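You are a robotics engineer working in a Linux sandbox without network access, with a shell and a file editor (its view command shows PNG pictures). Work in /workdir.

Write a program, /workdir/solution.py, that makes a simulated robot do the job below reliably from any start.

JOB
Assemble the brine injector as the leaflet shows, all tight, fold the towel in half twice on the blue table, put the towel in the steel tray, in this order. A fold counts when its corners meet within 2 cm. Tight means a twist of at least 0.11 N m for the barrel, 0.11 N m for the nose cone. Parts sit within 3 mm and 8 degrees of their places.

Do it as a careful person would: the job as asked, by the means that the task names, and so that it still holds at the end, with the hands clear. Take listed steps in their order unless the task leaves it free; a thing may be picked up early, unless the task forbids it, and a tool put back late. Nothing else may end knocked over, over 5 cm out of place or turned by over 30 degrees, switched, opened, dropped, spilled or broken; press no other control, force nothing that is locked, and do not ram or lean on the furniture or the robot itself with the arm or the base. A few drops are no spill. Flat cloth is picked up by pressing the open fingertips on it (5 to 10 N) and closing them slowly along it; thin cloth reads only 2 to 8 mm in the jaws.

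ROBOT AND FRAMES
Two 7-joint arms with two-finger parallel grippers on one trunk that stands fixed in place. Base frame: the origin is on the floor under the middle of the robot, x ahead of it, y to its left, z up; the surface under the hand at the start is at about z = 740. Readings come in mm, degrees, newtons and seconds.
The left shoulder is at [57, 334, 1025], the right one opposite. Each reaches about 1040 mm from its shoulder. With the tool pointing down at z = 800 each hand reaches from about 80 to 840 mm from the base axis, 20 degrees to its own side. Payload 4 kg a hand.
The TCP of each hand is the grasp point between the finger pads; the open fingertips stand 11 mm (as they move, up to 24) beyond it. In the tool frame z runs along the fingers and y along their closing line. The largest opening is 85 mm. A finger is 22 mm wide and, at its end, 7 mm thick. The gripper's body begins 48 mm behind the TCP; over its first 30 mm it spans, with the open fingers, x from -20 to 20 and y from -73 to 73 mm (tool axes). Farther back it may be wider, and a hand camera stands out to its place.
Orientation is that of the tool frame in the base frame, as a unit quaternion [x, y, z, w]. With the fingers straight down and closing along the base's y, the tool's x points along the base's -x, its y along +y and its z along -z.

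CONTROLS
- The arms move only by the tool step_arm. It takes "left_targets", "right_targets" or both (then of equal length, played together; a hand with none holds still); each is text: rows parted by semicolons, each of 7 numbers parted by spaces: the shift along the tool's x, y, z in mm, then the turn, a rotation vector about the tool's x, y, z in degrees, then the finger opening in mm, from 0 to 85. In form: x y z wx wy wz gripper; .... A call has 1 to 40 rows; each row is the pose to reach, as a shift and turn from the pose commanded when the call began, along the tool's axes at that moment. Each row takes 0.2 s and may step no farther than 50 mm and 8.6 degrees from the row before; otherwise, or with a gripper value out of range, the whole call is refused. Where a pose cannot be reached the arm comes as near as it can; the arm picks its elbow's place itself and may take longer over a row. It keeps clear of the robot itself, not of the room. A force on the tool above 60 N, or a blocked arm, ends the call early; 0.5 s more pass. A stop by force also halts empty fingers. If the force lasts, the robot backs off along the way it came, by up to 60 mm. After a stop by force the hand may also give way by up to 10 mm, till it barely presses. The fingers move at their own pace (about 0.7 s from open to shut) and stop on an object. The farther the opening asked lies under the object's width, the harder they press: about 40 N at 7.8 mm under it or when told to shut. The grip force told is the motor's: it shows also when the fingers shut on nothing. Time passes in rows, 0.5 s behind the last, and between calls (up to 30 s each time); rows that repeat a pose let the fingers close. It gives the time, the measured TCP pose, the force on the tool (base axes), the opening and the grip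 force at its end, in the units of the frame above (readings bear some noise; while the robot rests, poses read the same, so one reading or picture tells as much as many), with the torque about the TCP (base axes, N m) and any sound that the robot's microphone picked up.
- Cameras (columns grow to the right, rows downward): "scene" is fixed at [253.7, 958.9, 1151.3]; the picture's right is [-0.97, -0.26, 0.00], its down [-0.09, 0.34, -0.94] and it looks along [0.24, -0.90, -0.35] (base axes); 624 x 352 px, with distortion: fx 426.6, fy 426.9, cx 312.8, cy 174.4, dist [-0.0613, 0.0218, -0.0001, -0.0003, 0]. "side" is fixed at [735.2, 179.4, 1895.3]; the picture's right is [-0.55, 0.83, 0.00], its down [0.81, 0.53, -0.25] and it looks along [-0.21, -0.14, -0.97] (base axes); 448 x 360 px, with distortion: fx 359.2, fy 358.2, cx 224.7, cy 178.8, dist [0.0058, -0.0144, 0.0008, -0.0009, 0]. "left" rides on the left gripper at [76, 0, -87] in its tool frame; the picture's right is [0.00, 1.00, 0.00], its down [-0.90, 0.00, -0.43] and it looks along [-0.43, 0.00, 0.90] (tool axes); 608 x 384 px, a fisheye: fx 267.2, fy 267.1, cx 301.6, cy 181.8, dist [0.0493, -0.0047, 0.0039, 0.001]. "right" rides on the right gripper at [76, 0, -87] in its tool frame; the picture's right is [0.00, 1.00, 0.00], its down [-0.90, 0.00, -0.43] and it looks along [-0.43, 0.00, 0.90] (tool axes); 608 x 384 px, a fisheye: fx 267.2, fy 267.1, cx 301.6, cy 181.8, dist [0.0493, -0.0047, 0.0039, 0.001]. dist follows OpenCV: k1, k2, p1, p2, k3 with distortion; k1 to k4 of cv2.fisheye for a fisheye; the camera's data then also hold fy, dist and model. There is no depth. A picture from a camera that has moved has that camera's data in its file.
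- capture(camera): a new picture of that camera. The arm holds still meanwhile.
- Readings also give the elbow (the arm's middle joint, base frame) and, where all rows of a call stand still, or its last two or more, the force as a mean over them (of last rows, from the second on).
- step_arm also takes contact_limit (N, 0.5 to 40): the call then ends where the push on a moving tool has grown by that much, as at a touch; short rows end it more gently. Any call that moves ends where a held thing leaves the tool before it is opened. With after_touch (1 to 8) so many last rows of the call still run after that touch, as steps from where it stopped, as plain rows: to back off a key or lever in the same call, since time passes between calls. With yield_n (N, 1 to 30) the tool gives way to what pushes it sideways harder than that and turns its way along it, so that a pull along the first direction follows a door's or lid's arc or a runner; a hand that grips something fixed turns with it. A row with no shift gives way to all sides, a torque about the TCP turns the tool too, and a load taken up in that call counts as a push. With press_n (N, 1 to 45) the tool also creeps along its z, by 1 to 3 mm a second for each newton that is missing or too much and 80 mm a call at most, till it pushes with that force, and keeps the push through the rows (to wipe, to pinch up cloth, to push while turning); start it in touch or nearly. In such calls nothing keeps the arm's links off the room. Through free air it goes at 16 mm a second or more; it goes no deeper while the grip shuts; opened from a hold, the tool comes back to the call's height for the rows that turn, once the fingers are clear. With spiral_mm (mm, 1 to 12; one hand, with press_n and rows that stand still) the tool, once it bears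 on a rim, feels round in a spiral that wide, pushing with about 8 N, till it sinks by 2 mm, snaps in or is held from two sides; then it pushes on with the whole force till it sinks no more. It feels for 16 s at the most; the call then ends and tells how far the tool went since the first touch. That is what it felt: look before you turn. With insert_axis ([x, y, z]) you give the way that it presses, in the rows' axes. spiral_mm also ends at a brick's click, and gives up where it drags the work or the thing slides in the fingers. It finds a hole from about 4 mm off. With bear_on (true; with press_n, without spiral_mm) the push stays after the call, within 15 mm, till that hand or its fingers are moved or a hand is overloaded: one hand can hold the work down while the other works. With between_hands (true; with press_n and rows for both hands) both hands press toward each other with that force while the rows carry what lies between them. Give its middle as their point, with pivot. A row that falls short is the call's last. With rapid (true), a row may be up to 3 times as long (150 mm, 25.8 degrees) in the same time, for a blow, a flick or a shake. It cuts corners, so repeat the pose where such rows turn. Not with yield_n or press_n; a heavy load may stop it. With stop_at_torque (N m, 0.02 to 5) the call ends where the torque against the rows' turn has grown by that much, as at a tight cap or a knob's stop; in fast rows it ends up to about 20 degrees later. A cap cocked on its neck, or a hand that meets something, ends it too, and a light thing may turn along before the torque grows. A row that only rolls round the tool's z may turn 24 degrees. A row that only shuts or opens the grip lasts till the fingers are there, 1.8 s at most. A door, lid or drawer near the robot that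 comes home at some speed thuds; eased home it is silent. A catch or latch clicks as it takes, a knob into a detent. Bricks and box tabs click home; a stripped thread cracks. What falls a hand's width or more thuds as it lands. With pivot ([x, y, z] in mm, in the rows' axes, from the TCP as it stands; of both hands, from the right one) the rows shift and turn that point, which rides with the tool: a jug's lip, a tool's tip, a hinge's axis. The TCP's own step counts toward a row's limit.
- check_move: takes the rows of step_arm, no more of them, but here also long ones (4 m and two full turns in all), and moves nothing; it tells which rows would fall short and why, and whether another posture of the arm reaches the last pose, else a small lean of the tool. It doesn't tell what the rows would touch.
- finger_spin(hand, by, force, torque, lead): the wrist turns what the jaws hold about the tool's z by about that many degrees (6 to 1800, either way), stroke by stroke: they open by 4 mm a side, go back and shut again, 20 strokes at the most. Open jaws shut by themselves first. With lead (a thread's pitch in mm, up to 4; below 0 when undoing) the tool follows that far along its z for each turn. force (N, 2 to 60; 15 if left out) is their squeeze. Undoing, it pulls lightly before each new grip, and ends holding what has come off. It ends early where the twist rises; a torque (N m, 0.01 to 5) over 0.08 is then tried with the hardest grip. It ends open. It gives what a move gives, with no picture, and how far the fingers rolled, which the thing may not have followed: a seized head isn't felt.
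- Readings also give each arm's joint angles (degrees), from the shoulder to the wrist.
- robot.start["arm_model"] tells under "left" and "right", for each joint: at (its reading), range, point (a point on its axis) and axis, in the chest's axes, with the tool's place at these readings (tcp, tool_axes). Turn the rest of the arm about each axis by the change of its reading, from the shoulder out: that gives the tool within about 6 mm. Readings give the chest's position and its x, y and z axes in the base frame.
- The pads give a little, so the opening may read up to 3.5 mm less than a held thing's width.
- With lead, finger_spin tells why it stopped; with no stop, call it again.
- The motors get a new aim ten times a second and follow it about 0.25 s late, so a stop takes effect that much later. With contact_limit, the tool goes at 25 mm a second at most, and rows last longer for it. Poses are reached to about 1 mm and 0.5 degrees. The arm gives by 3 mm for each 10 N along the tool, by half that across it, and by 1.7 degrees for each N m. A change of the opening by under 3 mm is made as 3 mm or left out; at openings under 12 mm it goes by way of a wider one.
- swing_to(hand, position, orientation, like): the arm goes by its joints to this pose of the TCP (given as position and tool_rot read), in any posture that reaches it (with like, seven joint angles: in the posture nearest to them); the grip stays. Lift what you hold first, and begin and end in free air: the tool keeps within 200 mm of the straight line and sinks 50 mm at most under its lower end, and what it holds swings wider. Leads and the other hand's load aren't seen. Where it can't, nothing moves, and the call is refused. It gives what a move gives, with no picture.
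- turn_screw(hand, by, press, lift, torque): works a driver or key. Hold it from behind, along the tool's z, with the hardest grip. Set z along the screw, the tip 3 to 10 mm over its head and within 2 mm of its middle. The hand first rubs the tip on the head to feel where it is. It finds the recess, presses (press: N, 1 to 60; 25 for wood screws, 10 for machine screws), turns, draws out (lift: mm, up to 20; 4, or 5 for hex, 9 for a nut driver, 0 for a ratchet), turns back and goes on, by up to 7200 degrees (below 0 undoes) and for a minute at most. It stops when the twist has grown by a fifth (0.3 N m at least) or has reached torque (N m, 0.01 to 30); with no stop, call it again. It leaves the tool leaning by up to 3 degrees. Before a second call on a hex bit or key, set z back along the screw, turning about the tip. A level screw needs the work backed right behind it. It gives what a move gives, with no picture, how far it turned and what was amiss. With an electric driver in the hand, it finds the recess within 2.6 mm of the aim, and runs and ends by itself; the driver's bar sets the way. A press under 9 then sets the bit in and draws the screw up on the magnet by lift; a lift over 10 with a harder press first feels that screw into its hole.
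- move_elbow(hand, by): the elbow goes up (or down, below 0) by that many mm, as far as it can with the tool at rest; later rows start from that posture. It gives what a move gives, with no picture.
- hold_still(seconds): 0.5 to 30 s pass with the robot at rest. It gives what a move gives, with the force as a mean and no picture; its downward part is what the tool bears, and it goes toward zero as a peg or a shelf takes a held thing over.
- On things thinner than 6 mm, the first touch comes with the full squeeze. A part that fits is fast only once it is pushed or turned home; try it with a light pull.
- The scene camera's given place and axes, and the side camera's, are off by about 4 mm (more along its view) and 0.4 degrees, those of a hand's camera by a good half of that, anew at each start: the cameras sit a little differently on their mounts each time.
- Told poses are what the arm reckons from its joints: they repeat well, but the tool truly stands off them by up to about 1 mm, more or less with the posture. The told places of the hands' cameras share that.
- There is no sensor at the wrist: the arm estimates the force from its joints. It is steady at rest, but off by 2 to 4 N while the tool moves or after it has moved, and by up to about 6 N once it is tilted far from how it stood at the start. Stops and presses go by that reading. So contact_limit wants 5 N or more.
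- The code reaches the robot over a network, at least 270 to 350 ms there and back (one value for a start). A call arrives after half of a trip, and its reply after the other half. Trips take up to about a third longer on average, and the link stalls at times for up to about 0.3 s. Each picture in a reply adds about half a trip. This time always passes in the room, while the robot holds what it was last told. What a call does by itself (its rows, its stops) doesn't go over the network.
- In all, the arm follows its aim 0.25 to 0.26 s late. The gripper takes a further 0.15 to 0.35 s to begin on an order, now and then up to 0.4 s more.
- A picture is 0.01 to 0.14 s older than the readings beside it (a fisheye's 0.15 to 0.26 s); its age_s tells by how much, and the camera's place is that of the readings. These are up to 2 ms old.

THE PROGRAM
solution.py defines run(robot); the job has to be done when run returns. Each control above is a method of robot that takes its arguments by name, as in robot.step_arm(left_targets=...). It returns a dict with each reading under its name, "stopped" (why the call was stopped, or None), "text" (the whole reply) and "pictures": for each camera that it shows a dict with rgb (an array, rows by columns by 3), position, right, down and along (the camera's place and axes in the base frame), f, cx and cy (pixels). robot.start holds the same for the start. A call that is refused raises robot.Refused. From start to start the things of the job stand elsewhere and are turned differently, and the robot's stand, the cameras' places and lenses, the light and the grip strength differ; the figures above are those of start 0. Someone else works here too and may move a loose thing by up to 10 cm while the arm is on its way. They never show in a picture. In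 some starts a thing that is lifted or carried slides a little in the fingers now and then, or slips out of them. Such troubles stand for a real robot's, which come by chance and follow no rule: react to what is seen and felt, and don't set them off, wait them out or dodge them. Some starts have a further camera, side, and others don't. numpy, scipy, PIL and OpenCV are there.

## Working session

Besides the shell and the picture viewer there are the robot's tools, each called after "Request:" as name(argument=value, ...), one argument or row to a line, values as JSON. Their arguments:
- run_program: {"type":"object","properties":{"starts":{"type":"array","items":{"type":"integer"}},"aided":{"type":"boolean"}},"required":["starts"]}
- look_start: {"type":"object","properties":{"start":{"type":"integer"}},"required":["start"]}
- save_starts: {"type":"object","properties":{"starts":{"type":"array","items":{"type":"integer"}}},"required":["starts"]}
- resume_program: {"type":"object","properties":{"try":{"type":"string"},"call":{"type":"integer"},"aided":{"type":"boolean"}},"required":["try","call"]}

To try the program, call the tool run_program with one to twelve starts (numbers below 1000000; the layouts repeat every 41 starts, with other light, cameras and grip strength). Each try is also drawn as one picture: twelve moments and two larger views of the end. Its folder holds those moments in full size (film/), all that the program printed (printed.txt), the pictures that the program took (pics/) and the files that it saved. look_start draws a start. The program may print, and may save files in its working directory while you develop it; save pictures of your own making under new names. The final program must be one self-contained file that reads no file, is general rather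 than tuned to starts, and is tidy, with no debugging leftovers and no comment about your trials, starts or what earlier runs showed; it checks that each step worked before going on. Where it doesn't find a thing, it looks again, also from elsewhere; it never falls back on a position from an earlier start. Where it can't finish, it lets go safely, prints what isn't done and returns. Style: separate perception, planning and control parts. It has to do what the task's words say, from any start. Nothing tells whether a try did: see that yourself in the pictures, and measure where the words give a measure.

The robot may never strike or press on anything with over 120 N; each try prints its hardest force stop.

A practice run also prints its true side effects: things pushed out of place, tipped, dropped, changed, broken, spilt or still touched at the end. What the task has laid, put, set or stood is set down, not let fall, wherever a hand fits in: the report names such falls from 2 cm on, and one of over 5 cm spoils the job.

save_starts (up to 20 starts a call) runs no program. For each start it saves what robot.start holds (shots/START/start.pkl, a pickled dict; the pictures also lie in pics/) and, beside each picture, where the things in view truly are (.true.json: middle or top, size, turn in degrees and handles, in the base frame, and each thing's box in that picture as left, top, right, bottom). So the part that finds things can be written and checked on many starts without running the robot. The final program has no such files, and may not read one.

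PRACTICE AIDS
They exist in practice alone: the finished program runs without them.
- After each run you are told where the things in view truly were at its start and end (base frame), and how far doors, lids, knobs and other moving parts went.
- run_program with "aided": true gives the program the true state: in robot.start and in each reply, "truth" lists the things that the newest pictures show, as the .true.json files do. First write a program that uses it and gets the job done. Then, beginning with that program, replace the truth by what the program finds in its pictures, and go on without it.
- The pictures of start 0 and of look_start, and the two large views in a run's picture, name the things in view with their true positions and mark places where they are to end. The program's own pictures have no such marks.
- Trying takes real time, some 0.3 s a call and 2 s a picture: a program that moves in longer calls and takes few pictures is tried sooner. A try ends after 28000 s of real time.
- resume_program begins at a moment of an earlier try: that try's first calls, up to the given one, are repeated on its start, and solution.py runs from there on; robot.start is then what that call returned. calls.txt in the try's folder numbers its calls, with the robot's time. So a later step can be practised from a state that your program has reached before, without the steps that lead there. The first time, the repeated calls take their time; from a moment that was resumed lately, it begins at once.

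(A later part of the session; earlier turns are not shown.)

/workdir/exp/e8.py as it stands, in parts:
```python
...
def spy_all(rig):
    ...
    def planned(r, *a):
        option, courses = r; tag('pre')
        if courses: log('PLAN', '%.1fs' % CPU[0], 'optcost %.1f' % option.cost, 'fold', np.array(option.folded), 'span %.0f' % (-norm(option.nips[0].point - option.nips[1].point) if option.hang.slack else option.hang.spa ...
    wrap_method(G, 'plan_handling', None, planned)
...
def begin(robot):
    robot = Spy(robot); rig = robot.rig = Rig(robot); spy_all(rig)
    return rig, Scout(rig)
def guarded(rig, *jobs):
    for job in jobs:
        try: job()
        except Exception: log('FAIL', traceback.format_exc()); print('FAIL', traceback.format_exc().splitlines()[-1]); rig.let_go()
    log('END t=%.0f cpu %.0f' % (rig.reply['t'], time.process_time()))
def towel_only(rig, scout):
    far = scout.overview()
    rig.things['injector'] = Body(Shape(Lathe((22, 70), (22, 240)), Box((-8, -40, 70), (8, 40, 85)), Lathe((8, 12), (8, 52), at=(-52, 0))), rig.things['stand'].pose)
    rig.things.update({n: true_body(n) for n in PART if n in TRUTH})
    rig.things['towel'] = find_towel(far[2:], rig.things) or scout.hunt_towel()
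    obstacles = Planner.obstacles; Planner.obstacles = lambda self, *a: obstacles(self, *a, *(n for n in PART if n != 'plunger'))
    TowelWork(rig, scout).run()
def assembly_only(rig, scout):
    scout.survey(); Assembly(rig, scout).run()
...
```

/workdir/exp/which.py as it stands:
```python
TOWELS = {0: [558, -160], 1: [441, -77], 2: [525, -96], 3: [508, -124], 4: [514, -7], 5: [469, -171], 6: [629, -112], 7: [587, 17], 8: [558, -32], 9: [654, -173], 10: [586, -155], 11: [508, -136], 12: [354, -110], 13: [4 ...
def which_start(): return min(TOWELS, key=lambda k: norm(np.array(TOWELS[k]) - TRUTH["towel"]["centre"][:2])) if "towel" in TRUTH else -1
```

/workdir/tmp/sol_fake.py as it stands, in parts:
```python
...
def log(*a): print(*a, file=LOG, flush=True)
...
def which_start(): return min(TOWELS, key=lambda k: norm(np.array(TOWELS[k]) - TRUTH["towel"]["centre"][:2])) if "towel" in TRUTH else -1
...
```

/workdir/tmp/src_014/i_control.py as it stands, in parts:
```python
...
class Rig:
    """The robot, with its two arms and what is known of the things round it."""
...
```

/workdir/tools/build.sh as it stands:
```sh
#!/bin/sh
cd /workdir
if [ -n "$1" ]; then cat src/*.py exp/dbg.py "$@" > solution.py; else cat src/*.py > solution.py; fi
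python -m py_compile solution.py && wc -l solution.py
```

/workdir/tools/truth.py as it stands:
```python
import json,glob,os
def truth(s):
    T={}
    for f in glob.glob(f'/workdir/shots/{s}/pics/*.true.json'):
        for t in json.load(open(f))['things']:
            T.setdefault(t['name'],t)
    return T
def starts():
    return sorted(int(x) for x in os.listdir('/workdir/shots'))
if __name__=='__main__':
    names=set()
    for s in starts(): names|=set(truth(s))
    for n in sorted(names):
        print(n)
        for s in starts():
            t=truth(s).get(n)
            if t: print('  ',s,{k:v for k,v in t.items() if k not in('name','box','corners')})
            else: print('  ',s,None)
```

```bash
cd /workdir && sed -i 's/option.leans\[0\]/option.lean/' exp/e8.py && cat > exp/e12.py <<'E'
class TimeUp(BaseException): pass
def cap_time(rig, limit):
    old = Rig.call
    def call(self, *a, **k):
        if self.reply['t'] > limit: raise TimeUp()
        return old(self, *a, **k)
    Rig.call = call
# spread sweep, creep of fold 2, carry sweep
VARIANTS = {2: (42, 24, 80), 22: (42, 0, 80), 32: (42, 40, 60), 40: (50, 24, 60), 7: (50, 0, 60), 38: (42, 24, 80), 18: (50, 40, 80), 23: (42, 24, 60)}
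def run(robot):
    global HANG
    rig, scout = begin(robot); s = which_start(); log('START', s, time.time())
    try:
        if s in VARIANTS:
            HANG = True; cap_time(rig, 470); v = VARIANTS[s]; log('VARIANT', v)
            SPREAD.sweep, FOLDS[1].creep, CARRY.sweep = v; CARRY.creep = -v[2] / 2
            guarded(rig, lambda: towel_only(rig, scout))
        else:
            cap_time(rig, 880)
            guarded(rig, lambda: assembly_only(rig, scout))
    except TimeUp:
        log('TIMEUP'); print('time up')
E
cat tools/dry.sh; cat tmp/fk4.py; cat tmp/fk3.py | head -60
```

```text
#!/bin/bash
# dry.sh EXTRA STARTS... : dry run on the kinematic stand-in
cd /workdir; X=$1; shift; [ "$X" = - ] && X=
tools/build.sh exp/e8.py exp/which.py tmp/fk3.py $X >/dev/null; cp solution.py tmp/sol_fake.py
SOL=/workdir/tmp/sol_fake.py tools/par.sh tools/fake.py "$@" 2>&1 | grep -v "^At the\|^FAIL\|^The " | cut -c1-400
def run(robot):
    rig, scout = begin(robot)
    guarded(rig, lambda: towel_only(rig, scout))
exec(open('/workdir/tmp/fk2.py').read())
def pickle_dump(*a): pass
pickle = type('P', (), {'dump': staticmethod(pickle_dump)})
def find_furniture(views):
    T = TRUTH; t = np.array(T['blue table']['top']); b = T['drying board']
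    l = T.get('leaflet', {'yaw': -90, 'centre': t + [130, 10, 0]}); R = turn(Z, wrap(l['yaw'] + 90, 180))
    th = {'table top': Body(TABLE_TOP, Pose(t)), 'stand': Body(STAND, Pose(t + [-50, 245, 0]), colour='white'), 'board': Body(BOARD, on_table(*b['centre'][:2], b['yaw'] + 90)),
          'tray': Body(TRAY, on_table(*T['tray'].get('top', T['tray'].get('centre'))[:2], T['tray']['yaw'])), 'leaflet': Body(LEAFLET, Pose(vec(*l['centre'][:2], 740) - R @ vec(96, 0, 0), R @ LEAFLET_LEAN))}
    th["leaflet's foot"] = Body(LEAFLET_FOOT, Pose(th['leaflet'].pose.p, R))
    CLOTH.update(pose=on_table(*T['towel']['centre'][:2], 37 * SEED), size=(230, 220), cut=(-10, -120)[SEED % 2]); CLOTH['tray'] = th['tray']
    return {n: (b, 1) for n, b in th.items()}
def find_tray(views): return CLOTH['tray'], 1
def camera_mount(*a): return Pose(np.zeros(3))
def refine(body, *a, **k): return body, 1
def find_towel(*a): return heap_round(np.array(TRUTH['towel']['centre']) + 95 * Lathe.CIRCLE, 55)
def search(part, *a): return true_body(part.name), 0.9
def recognise(part, views, spot, things, reach): return things[part.name], 0.9
class Evidence:
    def __init__(self, view, part, things): self.part = part
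def match(*a): return 0.9
Scout.mind_board = lambda self, view: True
class StandViews:
    known = []
    def __init__(self, views, things, part, pose): self.things, self.part = things, part
    def mouth(self): return self.things['stand'].pose @ vec(self.part.place, 0, self.part.entry)
    def held(self, pose, tool): return self.part.at(pose)
    def seated(self, pose): return self.part.at(pose), 0.9
_take, _bring, _release, _press = Assembly.take, Assembly.bring, Assembly.release, Assembly.press
def take(self, step): self.rig.robot.robot.grip = step.pick.hold.width; self.part = step.part; return _take(self, step)
def release(self, arm, access): _release(self, arm, access); self.rig.robot.robot.grip = 2.5
def bring(self, pose, step, limit=6):
    low = TABLE_Z + self.part.seat + 1 - pose.p[2]
    _bring(self, pose.shifted(max(low, 0) * Z), step, limit); return low > 0
def press(self, clicks): self.rig.clicks += (SEED % 2 == 0 or not self.hand.load)
Assembly.take, Assembly.bring, Assembly.release, Assembly.press = take, bring, release, press
_pinch = TowelWork.pinch
def pinch(self, *a): self.rig.robot.robot.grip = self.rig.robot.robot.cloth = 2.2 + 1.3 * len(self.folds); return _pinch(self, *a)
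TowelWork.pinch = pinch
_handle2 = TowelWork.handle
def handle(self, options, outline):
    r = _handle2(self, options, outline)
    if r and len(self.folds) == 2: CLOTH.update(pose=Pose(CLOTH['tray'].pose.p * [1, 1, 0] + [0, 0, 740], CLOTH['pose'].R))
    return r
TowelWork.handle = handle
```

```bash
cd /workdir && time tools/dry.sh tmp/fk4.py 2 7 | tail -40
```

```text
7 sim 192 cpu 11.5 swings 0 set()
2 sim 209 cpu 29.9 swings 3 set()
real	0m30.579s
user	0m40.368s
sys	0m0.553s
```

```bash
cd /workdir && cat tools/fake.py | tail -30; tools/dry.sh tmp/fk4.py 5 12 | tail; ls tmp/fake* 2>/dev/null
```

```text
            if n+'_targets' in kw:
                rows=np.array([[float(x) for x in r.split()] for r in kw[n+'_targets'].split(';')]); assert len(rows)<=40
                Ps=[self.G['Pose'](np.zeros(3))]+[self.G['Pose'](r[:3],self.G['from_rotvec'](r[3:6])) for r in rows]
                g=np.max([a.gap(b) for a,b in zip(Ps,Ps[1:])],axis=0)
                if g[0]>50 or g[1]>8.6: print('FAKE: row too long',g); raise Refused('row')
                for r_ in Ps[1:-1]:
                    q,c=self.K[n].postures([self.pose(n)@r_]); c=c[0]+np.abs(q[0]-self.r[n+'_joint angles']).max(-1)/3
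                    if np.isfinite(c.min()): self.r[n+'_joint angles']=q[0,c.argmin()].tolist()
                P=self.pose(n)@self.G['Pose'](rows[-1,:3],self.G['from_rotvec'](rows[-1,3:6]))
                self.r[n+'_position']=P.p.tolist(); self.r[n+'_tool_rot']=Rotation.from_matrix(P.R).as_quat().tolist(); self.r[n+'_gripper_width']=max(rows[-1,6],self.grip if n=='left' else self.cloth)
                q,c=self.K[n].postures([P]); c=c[0]+np.abs(q[0]-self.r[n+'_joint angles']).max(-1)/3
                if np.isinf(c.min()): print('FAKE: out of reach',n,P.p)
                else: self.r[n+'_joint angles']=q[0,c.argmin()].tolist()
        self.r['t']+=1.0+0.2*len(rows); return self.r
    def check_move(self,**kw): return {'text':'every row is in reach','stopped':None}
    def hold_still(self,**kw): return self.r
    def finger_spin(self,**kw):
        self.spins+=1; r=dict(self.r); r['t']+=65 if self.spins%2 else 5; self.r=dict(r); r.update({'stopped':'twist','text':'fingers rolled: %d'%(690 if self.spins%2 else 2)}); return r
    def capture(self,camera):
        pic=dict(self.start['pictures'][camera]); G=self.G
        if camera in('left','right'):
            C=self.pose(camera)@G['CAMERA']; pic.update(position=C.p,right=C.R[:,0],down=C.R[:,1],along=C.R[:,2])
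            if 'render' in G: pic['rgb']=G['render'](pic,self)
        return {'pictures':{camera:pic},'stopped':None,'text':''}
if __name__=='__main__':
    d='/workdir/tmp/fake/'+sys.argv[1]; os.makedirs(d,exist_ok=True); os.chdir(d)
    for s in sys.argv[1:]:
        for f in glob.glob('*.pkl'): os.remove(f)
        G={}; exec(compile(open(os.environ.get('SOL','/workdir/solution.py')).read(),'solution.py','exec'),G); t=time.time()
        F=Fake(int(s),G); G['SEED']=int(s); G['run'](F); print(s,'sim %.0f cpu %.1f'%(F.r['t'],time.time()-t),'swings',open('log.txt').read().count('swing_to'),{l.strip() for l in open('log.txt') if l.startswith('PRINT') or ('Error' in l or 'Failure' in l or 'Trouble' in l) and 'raise' not in l},flush=True)
12 sim 187 cpu 20.0 swings 0 set()
5 sim 182 cpu 33.0 swings 0 set()
0
1
10
11
12
13
14
15
16
17
18
19
2
20
21
22
23
24
25
26
27
28
29
3
30
31
32
33
34
35
36
37
38
39
4
40
5
6
7
8
9
log.txt
start.pkl
v001_right_inspect0.pkl
v002_right_pre.pkl
v003_right_inspect0.pkl
v004_right_pre.pkl
v005_right_inspect0.pkl
v006_left_pre.pkl
v007_left_hang0.pkl
```

```bash
cd /workdir && grep -E "PLAN|SPYERR|END|FAIL" tmp/fake/5/log.txt | cut -c1-200; tools/build.sh exp/e8.py exp/which.py exp/e12.py; python -c "import solution"; cp -r src tmp/src_015
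```

```text
PLAN 0.1s optcost 43.4 fold [] span 0 drop 403 lean 0 front 51 way 90 [('right', 0.4, [549.0, -81.0, 764.0], 0)] nips [[549.0, -81.0]]
PLAN 8.5s optcost 22.8 fold [] span 302 drop 247 lean 30 front 180 way 180 [('left', 0.8, [266.0, 28.0, 764.0], 0), ('right', 4.3, [265.0, -267.0, 767.0], 26)] nips [[266.0, 28.0], [265.0, -278.0]]
PLAN 12.6s optcost 24.5 fold [290. 175.] span 253 drop 155 lean 0 front 90 way 90 [('right', 1.4, [509.0, -124.0, 764.0], 0), ('left', 0.7, [256.0, -124.0, 764.0], 0)] nips [[509.0, -124.0], [256.0, -
PLAN 1.8s optcost 2.7 fold [175. 145.] span 138 drop 110 lean 0 front -1 way 30 [('right', 3.4, [393.0, -157.0, 767.0], 26), ('left', 0.7, [394.0, -8.0, 764.0], 0)] nips [[393.0, -147.0], [394.0, -8.0
PLAN 0.1s optcost 0.6 fold [] span 0 drop 61 lean 0 front 31 way 69 [('right', 2.1, [435.0, -99.0, 764.0], 0)] nips [[435.0, -99.0]]
END t=182 cpu 31
3254 solution.py
```

Request:
run_program(
  starts=[2,22,32,40,7,38,18,23,81,26,14,39],
  aided=true,
)

```text
start 2: the program ran to its end; ended at 473 s after 137 calls; force stops 0; side effects: in towel is still touched; picture: runs/015_start2/film.png
truly, at the start (base frame, mm): plunger middle [650.0, 300.0, 809.0], turned -96.0 degrees; dose collar middle [528.0, 257.0, 757.0], turned 54.0 degrees; return spring middle [806.0, 366.0, 754.0], turned 94.0 degrees; winged cap middle [379.0, 475.0, 747.0], turned 78.0 degrees; piston middle [396.0, 198.0, 749.0], turned -34.0 degrees; barrel middle [596.0, 417.0, 757.0], turned 133.0 degrees; nose cone middle [408.0, 297.0, 766.0], turned 35.0 degrees; needle middle [582.0, 273.0, 781.0], turned -96.0 degrees; needle guard middle [571.0, 189.0, 759.0], turned 9.0 degrees; wide nozzle middle [498.0, 387.0, 751.0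], turned 119.0 degrees; towel middle [525.0, -96.0, 760.0], its own corners [[520.0, -44.0, 742.0], [625.0, -146.0, 743.0], [541.0, -140.0, 795.0], [400.0, -54.0, 743.0]], 27% lying open; blue table top [680.0, -75.0, 740.0], turned -90.0 degrees; tray top [520.0, -422.0, 744.0], turned -103.0 degrees; drying board middle [526.0, 312.0, 755.0], turned -96.0 degrees; leaflet middle [785.0, -38.0, 873.0], turned -105.0 degrees
truly, at the end (base frame, mm): plunger middle [650.0, 300.0, 809.0], turned -96.0 degrees; dose collar middle [528.0, 257.0, 757.0], turned 54.0 degrees; return spring middle [806.0, 366.0, 754.0], turned 94.0 degrees; winged cap middle [379.0, 475.0, 747.0], turned 78.0 degrees; piston middle [395.0, 203.0, 749.0], turned -23.0 degrees; barrel middle [596.0, 417.0, 757.0], turned 133.0 degrees; nose cone middle [408.0, 297.0, 766.0], turned 35.0 degrees; needle middle [582.0, 273.0, 781.0], turned -96.0 degrees; needle guard middle [571.0, 189.0, 759.0], turned 9.0 degrees; wide nozzle middle [498.0, 387.0, 751.0], turned 119.0 degrees; towel middle [478.0, -12.0, 749.0], its own corners [[439.0, -62.0, 743.0], [357.0, -17.0, 741.0], [609.0, 47.0, 748.0], [574.0, -170.0, 741.0]], 40% lying open; blue table top [680.0, -75.0, 740.0], turned -90.0 degrees; tray top [520.0, -425.0, 744.0], turned -102.0 degrees; leaflet middle [785.0, -38.0, 873.0], turned -105.0 degrees; drying board middle [526.0, 312.0, 755.0], turned -96.0 degrees
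time up

start 22: the program ran to its end; ended at 478 s after 150 calls; force stops 0; side effects: none; picture: runs/015_start22/film.png
truly, at the start (base frame, mm): plunger middle [715.0, 320.0, 809.0], turned -90.0 degrees; dose collar middle [464.0, 424.0, 747.0], turned -110.0 degrees; return spring middle [395.0, 281.0, 754.0], turned -19.0 degrees; winged cap middle [789.0, 470.0, 747.0], turned -94.0 degrees; piston middle [460.0, 347.0, 759.0], turned 88.0 degrees; barrel middle [429.0, 212.0, 756.0], turned -19.0 degrees; nose cone middle [596.0, 152.0, 763.0], turned -87.0 degrees; needle middle [650.0, 287.0, 781.0], turned -90.0 degrees; needle guard middle [545.0, 412.0, 747.0], turned -53.0 degrees; wide nozzle middle [779.0, 288.0, 747.0], turned -153.0 degrees; towel middle [564.0, -115.0, 759.0], its own corners [[568.0, -46.0, 748.0], [674.0, -169.0, 741.0], [567.0, -161.0, 801.0], [441.0, -77.0, 743.0]], 29% lying open; blue table top [730.0, -75.0, 740.0], turned -90.0 degrees; tray top [676.0, -450.0, 744.0], turned -105.0 degrees; drying board middle [590.0, 320.0, 755.0], turned -90.0 degrees; steel tray middle [676.0, -450.0, 752.0], turned -105.0 degrees; leaflet middle [838.0, 31.0, 873.0], turned -91.0 degrees
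truly, at the end (base frame, mm): plunger middle [715.0, 320.0, 809.0], turned -90.0 degrees; dose collar middle [464.0, 424.0, 747.0], turned -110.0 degrees; return spring middle [395.0, 281.0, 754.0], turned -19.0 degrees; winged cap middle [789.0, 470.0, 747.0], turned -94.0 degrees; piston middle [460.0, 347.0, 759.0], turned 88.0 degrees; barrel middle [429.0, 212.0, 756.0], turned -19.0 degrees; nose cone middle [596.0, 152.0, 763.0], turned -87.0 degrees; needle middle [650.0, 287.0, 781.0], turned -90.0 degrees; needle guard middle [545.0, 412.0, 747.0], turned -53.0 degrees; wide nozzle middle [779.0, 288.0, 747.0], turned -153.0 degrees; towel middle [560.0, -49.0, 746.0], its own corners [[502.0, -239.0, 745.0], [395.0, 28.0, 754.0], [681.0, 41.0, 747.0], [728.0, -66.0, 741.0]], 69% lying open; blue table top [730.0, -75.0, 740.0], turned -90.0 degrees; tray top [676.0, -450.0, 744.0], turned -105.0 degrees; drying board middle [590.0, 320.0, 755.0], turned -90.0 degrees
time up

start 32: the program ran to its end; ended at 478 s after 142 calls; force stops 0; side effects: in towel is still touched; picture: runs/015_start32/film.png
truly, at the start (base frame, mm): plunger middle [715.0, 320.0, 809.0], turned -90.0 degrees; dose collar middle [433.0, 219.0, 747.0], turned -30.0 degrees; return spring middle [757.0, 471.0, 754.0], turned -175.0 degrees; winged cap middle [499.0, 167.0, 747.0], turned 58.0 degrees; piston middle [810.0, 233.0, 749.0], turned -20.0 degrees; barrel middle [837.0, 422.0, 757.0], turned -135.0 degrees; nose cone middle [531.0, 408.0, 756.0], turned -88.0 degrees; needle middle [650.0, 287.0, 781.0], turned -90.0 degrees; needle guard middle [728.0, 421.0, 747.0], turned -49.0 degrees; wide nozzle middle [548.0, 304.0, 757.0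], turned 21.0 degrees; towel middle [568.0, -129.0, 757.0], its own corners [[587.0, -81.0, 741.0], [639.0, -197.0, 748.0], [557.0, -155.0, 795.0], [485.0, -13.0, 745.0]], 29% lying open; blue table top [730.0, -75.0, 740.0], turned -90.0 degrees; tray top [573.0, -376.0, 744.0], turned -98.0 degrees; drying board middle [590.0, 320.0, 755.0], turned -90.0 degrees; steel tray middle [573.0, -376.0, 752.0], turned -98.0 degrees
truly, at the end (base frame, mm): plunger middle [715.0, 320.0, 809.0], turned -90.0 degrees; dose collar middle [433.0, 219.0, 747.0], turned -30.0 degrees; return spring middle [757.0, 471.0, 754.0], turned -175.0 degrees; winged cap middle [499.0, 167.0, 747.0], turned 58.0 degrees; piston middle [810.0, 233.0, 749.0], turned -20.0 degrees; barrel middle [837.0, 422.0, 757.0], turned -135.0 degrees; nose cone middle [531.0, 408.0, 756.0], turned -88.0 degrees; needle middle [650.0, 287.0, 781.0], turned -90.0 degrees; needle guard middle [728.0, 421.0, 747.0], turned -49.0 degrees; wide nozzle middle [548.0, 304.0, 757.0], turned 21.0 degrees; towel middle [552.0, -81.0, 744.0], its own corners [[458.0, 100.0, 741.0], [423.0, -237.0, 748.0], [637.0, -265.0, 741.0], [666.0, 78.0, 741.0]], 82% lying open; blue table top [730.0, -75.0, 740.0], turned -90.0 degrees; tray top [573.0, -376.0, 744.0], turned -98.0 degrees; steel tray middle [573.0, -376.0, 752.0], turned -98.0 degrees; drying board middle [590.0, 320.0, 755.0], turned -90.0 degrees; leaflet middle [954.0, 134.0, 873.0], turned -89.0 degrees
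time up

start 40: the program ran to its end; ended at 472 s after 150 calls; force stops 0; side effects: none; picture: runs/015_start40/film.png
truly, at the start (base frame, mm): plunger middle [715.0, 320.0, 809.0], turned -90.0 degrees; dose collar middle [681.0, 423.0, 747.0], turned -32.0 degrees; return spring middle [749.0, 212.0, 754.0], turned -153.0 degrees; winged cap middle [434.0, 491.0, 747.0], turned -85.0 degrees; piston middle [627.0, 463.0, 749.0], turned -171.0 degrees; barrel middle [439.0, 173.0, 756.0], turned 24.0 degrees; nose cone middle [516.0, 427.0, 756.0], turned 55.0 degrees; needle middle [650.0, 287.0, 781.0], turned -90.0 degrees; needle guard middle [438.0, 216.0, 747.0], turned -107.0 degrees; wide nozzle middle [777.0, 365.0, 747.0], turned 64.0 degrees; towel middle [559.0, -154.0, 758.0], its own corners [[570.0, -99.0, 743.0], [666.0, -157.0, 778.0], [572.0, -191.0, 789.0], [439.0, -90.0, 743.0]], 28% lying open; blue table top [730.0, -75.0, 740.0], turned -90.0 degrees; tray top [592.0, -382.0, 744.0], turned -102.0 degrees; drying board middle [590.0, 320.0, 755.0], turned -90.0 degrees
truly, at the end (base frame, mm): plunger middle [715.0, 320.0, 809.0], turned -90.0 degrees; dose collar middle [681.0, 423.0, 747.0], turned -32.0 degrees; return spring middle [749.0, 212.0, 754.0], turned -153.0 degrees; winged cap middle [434.0, 491.0, 747.0], turned -85.0 degrees; piston middle [627.0, 463.0, 749.0], turned -171.0 degrees; barrel middle [439.0, 173.0, 756.0], turned 24.0 degrees; nose cone middle [516.0, 427.0, 756.0], turned 55.0 degrees; needle middle [650.0, 287.0, 781.0], turned -90.0 degrees; needle guard middle [438.0, 216.0, 747.0], turned -107.0 degrees; wide nozzle middle [777.0, 365.0, 747.0], turned 64.0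 degrees; towel middle [551.0, -38.0, 743.0], its own corners [[637.0, -185.0, 741.0], [628.0, -189.0, 742.0], [381.0, -31.0, 743.0], [386.0, -31.0, 741.0]], 51% lying open; blue table top [730.0, -75.0, 740.0], turned -90.0 degrees; tray top [592.0, -382.0, 744.0], turned -102.0 degrees; drying board middle [590.0, 320.0, 755.0], turned -90.0 degrees; steel tray middle [592.0, -382.0, 752.0], turned -102.0 degrees; leaflet middle [910.0, -15.0, 873.0], turned -101.0 degrees
time up

start 7: the program ran to its end; ended at 472 s after 148 calls; force stops 0; side effects: in towel is still touched; picture: runs/015_start7/film.png
truly, at the start (base frame, mm): plunger middle [762.0, 447.0, 809.0], turned -80.0 degrees; dose collar middle [620.0, 544.0, 747.0], turned -168.0 degrees; return spring middle [539.0, 464.0, 764.0], turned -61.0 degrees; winged cap middle [544.0, 224.0, 747.0], turned 17.0 degrees; piston middle [443.0, 242.0, 749.0], turned 37.0 degrees; barrel middle [399.0, 459.0, 756.0], turned 81.0 degrees; nose cone middle [589.0, 372.0, 766.0], turned -24.0 degrees; needle middle [704.0, 404.0, 781.0], turned -80.0 degrees; needle guard middle [521.0, 412.0, 757.0], turned 84.0 degrees; wide nozzle middle [811.0, 431.0, 747.0], turned -112.0 degrees; towel middle [587.0, 17.0, 759.0], its own corners [[602.0, 77.0, 743.0], [671.0, -45.0, 751.0], [540.0, -7.0, 806.0], [481.0, 109.0, 744.0]], 31% lying open; blue table top [730.0, 25.0, 740.0], turned -90.0 degrees; tray top [563.0, -287.0, 744.0], turned -115.0 degrees; drying board middle [639.0, 426.0, 755.0], turned -80.0 degrees
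truly, at the end (base frame, mm): plunger middle [762.0, 447.0, 809.0], turned -80.0 degrees; dose collar middle [620.0, 544.0, 747.0], turned -168.0 degrees; return spring middle [539.0, 464.0, 764.0], turned -61.0 degrees; winged cap middle [544.0, 224.0, 747.0], turned 17.0 degrees; piston middle [443.0, 242.0, 749.0], turned 37.0 degrees; barrel middle [399.0, 459.0, 756.0], turned 81.0 degrees; nose cone middle [589.0, 372.0, 766.0], turned -24.0 degrees; needle middle [704.0, 404.0, 781.0], turned -80.0 degrees; needle guard middle [521.0, 412.0, 757.0], turned 84.0 degrees; wide nozzle middle [811.0, 431.0, 747.0], turned -112.0 degrees; towel middle [136.0, 65.0, 1063.0], its own corners [[136.0, 2.0, 973.0], [145.0, -48.0, 1117.0], [155.0, 18.0, 990.0], [156.0, 20.0, 971.0]], 10% lying open; blue table top [730.0, 25.0, 740.0], turned -90.0 degrees; tray top [563.0, -287.0, 744.0], turned -115.0 degrees
time up

start 38: the program ran to its end; ended at 472 s after 143 calls; force stops 0; side effects: none; picture: runs/015_start38/film.png
truly, at the start (base frame, mm): plunger middle [665.0, 320.0, 809.0], turned -90.0 degrees; dose collar middle [724.0, 344.0, 747.0], turned -104.0 degrees; return spring middle [433.0, 300.0, 764.0], turned -101.0 degrees; winged cap middle [511.0, 145.0, 747.0], turned -88.0 degrees; piston middle [463.0, 445.0, 749.0], turned 53.0 degrees; barrel middle [430.0, 175.0, 756.0], turned 49.0 degrees; nose cone middle [444.0, 111.0, 756.0], turned -132.0 degrees; needle middle [600.0, 287.0, 781.0], turned -90.0 degrees; needle guard middle [457.0, 360.0, 757.0], turned 81.0 degrees; wide nozzle middle [628.0, 422.0, 747.0], turned 103.0 degrees; towel middle [522.0, -133.0, 760.0], its own corners [[553.0, -83.0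, 744.0], [608.0, -177.0, 752.0], [527.0, -187.0, 805.0], [440.0, -9.0, 743.0]], 32% lying open; blue table top [680.0, -75.0, 740.0], turned -90.0 degrees; tray top [522.0, -473.0, 744.0], turned -71.0 degrees; drying board middle [540.0, 320.0, 755.0], turned -90.0 degrees
truly, at the end (base frame, mm): plunger middle [665.0, 320.0, 809.0], turned -90.0 degrees; dose collar middle [724.0, 344.0, 747.0], turned -104.0 degrees; return spring middle [433.0, 300.0, 764.0], turned -101.0 degrees; winged cap middle [511.0, 145.0, 747.0], turned -88.0 degrees; piston middle [463.0, 445.0, 749.0], turned 53.0 degrees; barrel middle [430.0, 175.0, 756.0], turned 49.0 degrees; nose cone middle [444.0, 111.0, 756.0], turned -132.0 degrees; needle middle [600.0, 287.0, 781.0], turned -90.0 degrees; needle guard middle [457.0, 360.0, 757.0], turned 81.0 degrees; wide nozzle middle [628.0, 422.0, 747.0], turned 103.0 degrees; towel middle [588.0, -140.0, 746.0], its own corners [[694.0, 23.0, 741.0], [451.0, -133.0, 751.0], [654.0, -279.0, 750.0], [682.0, -264.0, 741.0]], 52% lying open; blue table top [680.0, -75.0, 740.0], turned -90.0 degrees; tray top [522.0, -473.0, 744.0], turned -71.0 degrees; leaflet middle [851.0, -91.0, 873.0], turned -77.0 degrees; steel tray middle [522.0, -473.0, 752.0], turned -71.0 degrees; drying board middle [540.0, 320.0, 755.0], turned -90.0 degrees
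time up

start 18: the program ran to its end; ended at 472 s after 144 calls; force stops 0; side effects: in towel is still touched; picture: runs/015_start18/film.png
truly, at the start (base frame, mm): plunger middle [665.0, 370.0, 809.0], turned -90.0 degrees; dose collar middle [356.0, 406.0, 747.0], turned -173.0 degrees; return spring middle [561.0, 413.0, 764.0], turned -79.0 degrees; winged cap middle [369.0, 148.0, 747.0], turned 86.0 degrees; piston middle [595.0, 223.0, 761.0], turned -47.0 degrees; barrel middle [745.0, 383.0, 756.0], turned -119.0 degrees; nose cone middle [490.0, 178.0, 756.0], turned 85.0 degrees; needle middle [600.0, 337.0, 781.0], turned -90.0 degrees; needle guard middle [396.0, 440.0, 754.0], turned 157.0 degrees; wide nozzle middle [610.0, 449.0, 748.0], turned 132.0 degrees; towel middle [565.0, -27.0, 762.0], its own corners [[583.0, 18.0, 751.0], [651.0, -81.0, 747.0], [565.0, -43.0, 771.0], [494.0, 74.0, 742.0]], 24% lying open; blue table top [680.0, -25.0, 740.0], turned -90.0 degrees; tray top [499.0, -411.0, 744.0], turned -81.0 degrees; drying board middle [540.0, 370.0, 755.0], turned -90.0 degrees
truly, at the end (base frame, mm): plunger middle [665.0, 370.0, 809.0], turned -90.0 degrees; dose collar middle [356.0, 406.0, 747.0], turned -173.0 degrees; return spring middle [561.0, 413.0, 764.0], turned -79.0 degrees; winged cap middle [369.0, 148.0, 747.0], turned 86.0 degrees; piston middle [595.0, 223.0, 761.0], turned -47.0 degrees; barrel middle [745.0, 383.0, 756.0], turned -119.0 degrees; nose cone middle [490.0, 178.0, 756.0], turned 85.0 degrees; needle middle [600.0, 337.0, 781.0], turned -90.0 degrees; needle guard middle [396.0, 440.0, 754.0], turned 157.0 degrees; wide nozzle middle [610.0, 449.0, 748.0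], turned 132.0 degrees; towel middle [516.0, -89.0, 745.0], its own corners [[617.0, -219.0, 744.0], [323.0, -191.0, 741.0], [402.0, 84.0, 751.0], [618.0, 25.0, 759.0]], 74% lying open; blue table top [680.0, -25.0, 740.0], turned -90.0 degrees; tray top [499.0, -411.0, 744.0], turned -81.0 degrees; leaflet middle [809.0, 66.0, 873.0], turned -91.0 degrees; steel tray middle [499.0, -411.0, 752.0], turned -81.0 degrees; drying board middle [540.0, 370.0, 755.0], turned -90.0 degrees
time up

start 23: the program ran to its end; ended at 472 s after 163 calls; force stops 0; side effects: in towel is still touched; picture: runs/015_start23/film.png
truly, at the start (base frame, mm): plunger middle [665.0, 370.0, 809.0], turned -90.0 degrees; dose collar middle [431.0, 266.0, 747.0], turned -143.0 degrees; return spring middle [375.0, 461.0, 754.0], turned -60.0 degrees; winged cap middle [438.0, 147.0, 747.0], turned -121.0 degrees; piston middle [577.0, 483.0, 749.0], turned 94.0 degrees; barrel middle [558.0, 387.0, 766.0], turned 65.0 degrees; nose cone middle [432.0, 442.0, 762.0], turned -105.0 degrees; needle middle [600.0, 337.0, 781.0], turned -90.0 degrees; needle guard middle [503.0, 242.0, 747.0], turned 22.0 degrees; wide nozzle middle [725.0, 383.0, 747.0], turned 111.0 degrees; towel middle [586.0, -26.0, 761.0], its own corners [[594.0, 27.0, 743.0], [676.0, -39.0, 750.0], [625.0, -64.0, 780.0], [483.0, 60.0, 743.0]], 29% lying open; blue table top [680.0, -25.0, 740.0], turned -90.0 degrees; tray top [610.0, -310.0, 744.0], turned -98.0 degrees; drying board middle [540.0, 370.0, 755.0], turned -90.0 degrees; steel tray middle [610.0, -310.0, 752.0], turned -98.0 degrees; leaflet middle [829.0, 60.0, 873.0], turned -96.0 degrees
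truly, at the end (base frame, mm): plunger middle [665.0, 370.0, 809.0], turned -90.0 degrees; dose collar middle [434.0, 292.0, 747.0], turned -148.0 degrees; return spring middle [375.0, 461.0, 754.0], turned -60.0 degrees; winged cap middle [418.0, 151.0, 747.0], turned -125.0 degrees; piston middle [577.0, 483.0, 749.0], turned 94.0 degrees; barrel middle [558.0, 387.0, 766.0], turned 65.0 degrees; nose cone middle [432.0, 442.0, 762.0], turned -105.0 degrees; needle middle [600.0, 337.0, 781.0], turned -90.0 degrees; needle guard middle [509.0, 248.0, 747.0], turned 113.0 degrees; wide nozzle middle [725.0, 383.0, 747.0], turned 111.0 degrees; towel middle [503.0, -9.0, 745.0], its own corners [[600.0, -66.0, 754.0], [589.0, -88.0, 741.0], [572.0, -93.0, 743.0], [570.0, -81.0, 741.0]], 26% lying open; blue table top [680.0, -25.0, 740.0], turned -90.0 degrees; tray top [610.0, -310.0, 744.0], turned -98.0 degrees; steel tray middle [610.0, -310.0, 752.0], turned -98.0 degrees; leaflet middle [829.0, 60.0, 873.0], turned -96.0 degrees; drying board middle [540.0, 370.0, 755.0], turned -90.0 degrees
time up

start 81: the program ran to its end; ended at 473 s after 154 calls; force stops 0; side effects: none; picture: runs/015_start81/film.png
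truly, at the start (base frame, mm): plunger middle [715.0, 320.0, 809.0], turned -90.0 degrees; dose collar middle [681.0, 423.0, 747.0], turned -32.0 degrees; return spring middle [749.0, 212.0, 754.0], turned -153.0 degrees; winged cap middle [434.0, 491.0, 747.0], turned -85.0 degrees; piston middle [627.0, 463.0, 749.0], turned -171.0 degrees; barrel middle [439.0, 173.0, 756.0], turned 24.0 degrees; nose cone middle [516.0, 427.0, 756.0], turned 55.0 degrees; needle middle [650.0, 287.0, 781.0], turned -90.0 degrees; needle guard middle [438.0, 216.0, 747.0], turned -107.0 degrees; wide nozzle middle [777.0, 365.0, 747.0], turned 64.0 degrees; towel middle [559.0, -154.0, 758.0], its own corners [[570.0, -99.0, 743.0], [666.0, -157.0, 778.0], [572.0, -191.0, 789.0], [439.0, -90.0, 743.0]], 28% lying open; blue table top [730.0, -75.0, 740.0], turned -90.0 degrees; tray top [592.0, -382.0, 744.0], turned -102.0 degrees; drying board middle [590.0, 320.0, 755.0], turned -90.0 degrees; steel tray middle [592.0, -382.0, 752.0], turned -102.0 degrees
truly, at the end (base frame, mm): plunger middle [715.0, 320.0, 809.0], turned -90.0 degrees; dose collar middle [681.0, 423.0, 747.0], turned -32.0 degrees; return spring middle [749.0, 212.0, 754.0], turned -153.0 degrees; winged cap middle [434.0, 491.0, 747.0], turned -85.0 degrees; piston middle [627.0, 463.0, 749.0], turned -171.0 degrees; barrel middle [439.0, 173.0, 756.0], turned 24.0 degrees; nose cone middle [516.0, 427.0, 756.0], turned 55.0 degrees; needle middle [650.0, 287.0, 781.0], turned -90.0 degrees; needle guard middle [438.0, 216.0, 747.0], turned -107.0 degrees; wide nozzle middle [777.0, 365.0, 747.0], turned 64.0 degrees; towel middle [555.0, -53.0, 751.0], its own corners [[525.0, 53.0, 744.0],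 [468.0, 0.0, 742.0], [453.0, -4.0, 741.0], [533.0, 9.0, 760.0]], 29% lying open; blue table top [730.0, -75.0, 740.0], turned -90.0 degrees; tray top [592.0, -382.0, 744.0], turned -102.0 degrees; steel tray middle [592.0, -382.0, 752.0], turned -102.0 degrees
time up

start 26: the program ran to its end; ended at 882 s after 330 calls; force stops 0; side effects: in guard is still touched; picture: runs/015_start26/film.png
truly, at the start (base frame, mm): plunger middle [715.0, 420.0, 809.0], turned -90.0 degrees; dose collar middle [555.0, 513.0, 747.0], turned 32.0 degrees; return spring middle [394.0, 368.0, 754.0], turned 144.0 degrees; winged cap middle [526.0, 151.0, 747.0], turned -28.0 degrees; piston middle [604.0, 550.0, 749.0], turned 2.0 degrees; barrel middle [634.0, 265.0, 792.0], turned -97.0 degrees; nose cone middle [471.0, 539.0, 756.0], turned 68.0 degrees; needle middle [650.0, 387.0, 781.0], turned -90.0 degrees; needle guard middle [483.0, 426.0, 757.0], turned 66.0 degrees; wide nozzle middle [535.0, 467.0, 757.0], turned -45.0 degrees; towel middle [619.0, -87.0, 759.0], its own corners [[650.0, -31.0, 743.0], [707.0, -119.0, 753.0], [588.0, -104.0, 791.0], [521.0, 9.0, 743.0]], 28% lying open; blue table top [730.0, 25.0, 740.0], turned -90.0 degrees; tray top [690.0, -344.0, 744.0], turned -74.0 degrees; drying board middle [590.0, 420.0, 755.0], turned -90.0 degrees
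truly, at the end (base frame, mm): plunger middle [680.0, 270.0, 811.0], turned 90.0 degrees; dose collar middle [680.0, 270.0, 775.0], turned -167.0 degrees; return spring middle [680.0, 270.0, 796.0], turned -122.0 degrees; winged cap middle [680.0, 271.0, 817.0], turned 91.0 degrees; piston middle [680.0, 270.0, 868.0], turned 51.0 degrees; barrel middle [680.0, 271.0, 856.0], turned -106.0 degrees; nose cone middle [680.0, 271.0, 900.0], turned 118.0 degrees; needle middle [680.0, 271.0, 938.0], turned -173.0 degrees; needle guard middle [680.0, 272.0, 1006.0], turned -149.0 degrees; wide nozzle middle [535.0, 468.0, 758.0], turned 45.0 degrees; towel middle [619.0, -87.0, 759.0], its own corners [[650.0, -31.0, 743.0], [707.0, -119.0, 753.0], [588.0, -104.0, 791.0], [521.0, 9.0, 743.0]], 28% lying open; blue table top [730.0, 25.0, 740.0], turned -90.0 degrees; tray top [690.0, -344.0, 744.0], turned -74.0 degrees; leaflet middle [934.0, 129.0, 873.0], turned -87.0 degrees; drying board middle [589.0, 420.0, 755.0], turned -90.0 degrees
At the dose collar: the dose collar has slid too far in the fingers
time up

start 14: the program ran to its end; ended at 881 s after 350 calls; force stops 0; side effects: in barrel is still touched; picture: runs/015_start14/film.png
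truly, at the start (base frame, mm): plunger middle [604.0, 325.0, 809.0], turned -89.0 degrees; dose collar middle [559.0, 355.0, 757.0], turned -51.0 degrees; return spring middle [510.0, 453.0, 754.0], turned -161.0 degrees; winged cap middle [527.0, 38.0, 747.0], turned 31.0 degrees; piston middle [387.0, 179.0, 749.0], turned 165.0 degrees; barrel middle [552.0, 228.0, 768.0], turned 0.0 degrees; nose cone middle [344.0, 90.0, 756.0], turned 150.0 degrees; needle middle [540.0, 291.0, 781.0], turned -89.0 degrees; needle guard middle [611.0, 238.0, 747.0], turned 63.0 degrees; wide nozzle middle [571.0, 170.0, 759.0], turned -46.0 degrees; towel middle [529.0, -79.0, 757.0], its own corners [[554.0, -38.0, 743.0], [631.0, -133.0, 766.0], [513.0, -189.0, 741.0], [462.0, 45.0, 745.0]], 34% lying open; blue table top [630.0, -75.0, 740.0], turned -90.0 degrees; tray top [549.0, -408.0, 744.0], turned -90.0 degrees; drying board middle [479.0, 323.0, 755.0], turned -89.0 degrees; leaflet middle [779.0, -40.0, 873.0], turned -111.0 degrees
truly, at the end (base frame, mm): plunger middle [579.0, 171.0, 812.0], turned -90.0 degrees; dose collar middle [580.0, 170.0, 775.0], turned 176.0 degrees; return spring middle [580.0, 171.0, 796.0], turned 57.0 degrees; winged cap middle [579.0, 171.0, 817.0], turned -90.0 degrees; piston middle [579.0, 171.0, 869.0], turned 127.0 degrees; barrel middle [579.0, 172.0, 859.0], turned -34.0 degrees; nose cone middle [344.0, 90.0, 756.0], turned 150.0 degrees; needle middle [540.0, 291.0, 781.0], turned -89.0 degrees; needle guard middle [611.0, 238.0, 747.0], turned 63.0 degrees; wide nozzle middle [605.0, 480.0, 748.0], turned 44.0 degrees; towel middle [529.0, -77.0, 756.0], its own corners [[554.0, -38.0, 742.0], [631.0, -132.0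, 766.0], [513.0, -189.0, 741.0], [452.0, 55.0, 742.0]], 36% lying open; blue table top [630.0, -75.0, 740.0], turned -90.0 degrees; tray top [549.0, -408.0, 744.0], turned -90.0 degrees; leaflet middle [779.0, -40.0, 873.0], turned -111.0 degrees; drying board middle [479.0, 323.0, 755.0], turned -89.0 degrees
At the barrel: the thread of the barrel does not take
time up

start 39: the program ran to its end; ended at 944 s after 334 calls; force stops 0; side effects: none; picture: runs/015_start39/film.png
truly, at the start (base frame, mm): plunger middle [675.0, 382.0, 809.0], turned -85.0 degrees; dose collar middle [728.0, 325.0, 750.0], turned -103.0 degrees; return spring middle [403.0, 249.0, 754.0], turned -140.0 degrees; winged cap middle [445.0, 134.0, 747.0], turned 58.0 degrees; piston middle [593.0, 388.0, 759.0], turned -51.0 degrees; barrel middle [760.0, 367.0, 756.0], turned 0.0 degrees; nose cone middle [465.0, 249.0, 756.0], turned -48.0 degrees; needle middle [613.0, 343.0, 781.0], turned -85.0 degrees; needle guard middle [556.0, 350.0, 757.0], turned 103.0 degrees; wide nozzle middle [584.0, 228.0, 759.0], turned -87.0 degrees; towel middle [470.0, -129.0, 757.0], its own corners [[472.0, -81.0, 741.0], [573.0, -170.0, 767.0], [445.0, -183.0, 810.0], [391.0, -24.0, 744.0]], 30% lying open; blue table top [630.0, -25.0, 740.0], turned -90.0 degrees; tray top [567.0, -387.0, 744.0], turned -96.0 degrees; drying board middle [551.0, 371.0, 755.0], turned -85.0 degrees; leaflet middle [740.0, -20.0, 873.0], turned -102.0 degrees
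truly, at the end (base frame, mm): plunger middle [580.0, 219.0, 811.0], turned -90.0 degrees; dose collar middle [580.0, 219.0, 775.0], turned -115.0 degrees; return spring middle [580.0, 220.0, 796.0], turned -112.0 degrees; winged cap middle [580.0, 219.0, 817.0], turned -89.0 degrees; piston middle [580.0, 219.0, 868.0], turned -110.0 degrees; barrel middle [580.0, 219.0, 856.0], turned -64.0 degrees; nose cone middle [465.0, 249.0, 756.0], turned -48.0 degrees; needle middle [613.0, 343.0, 781.0], turned -85.0 degrees; needle guard middle [557.0, 352.0, 757.0], turned 81.0 degrees; wide nozzle middle [531.0, 79.0, 747.0], turned 180.0 degrees; towel middle [470.0, -129.0, 757.0], its own corners [[472.0, -81.0, 741.0], [573.0, -170.0, 767.0], [445.0, -183.0, 810.0], [391.0, -24.0, 744.0]], 30% lying open; blue table top [630.0, -25.0, 740.0], turned -90.0 degrees; tray top [567.0, -387.0, 744.0], turned -96.0 degrees; leaflet middle [740.0, -20.0, 873.0], turned -102.0 degrees; drying board middle [551.0, 371.0, 755.0], turned -85.0 degrees
At the barrel: the thread of the barrel does not take
time up
```

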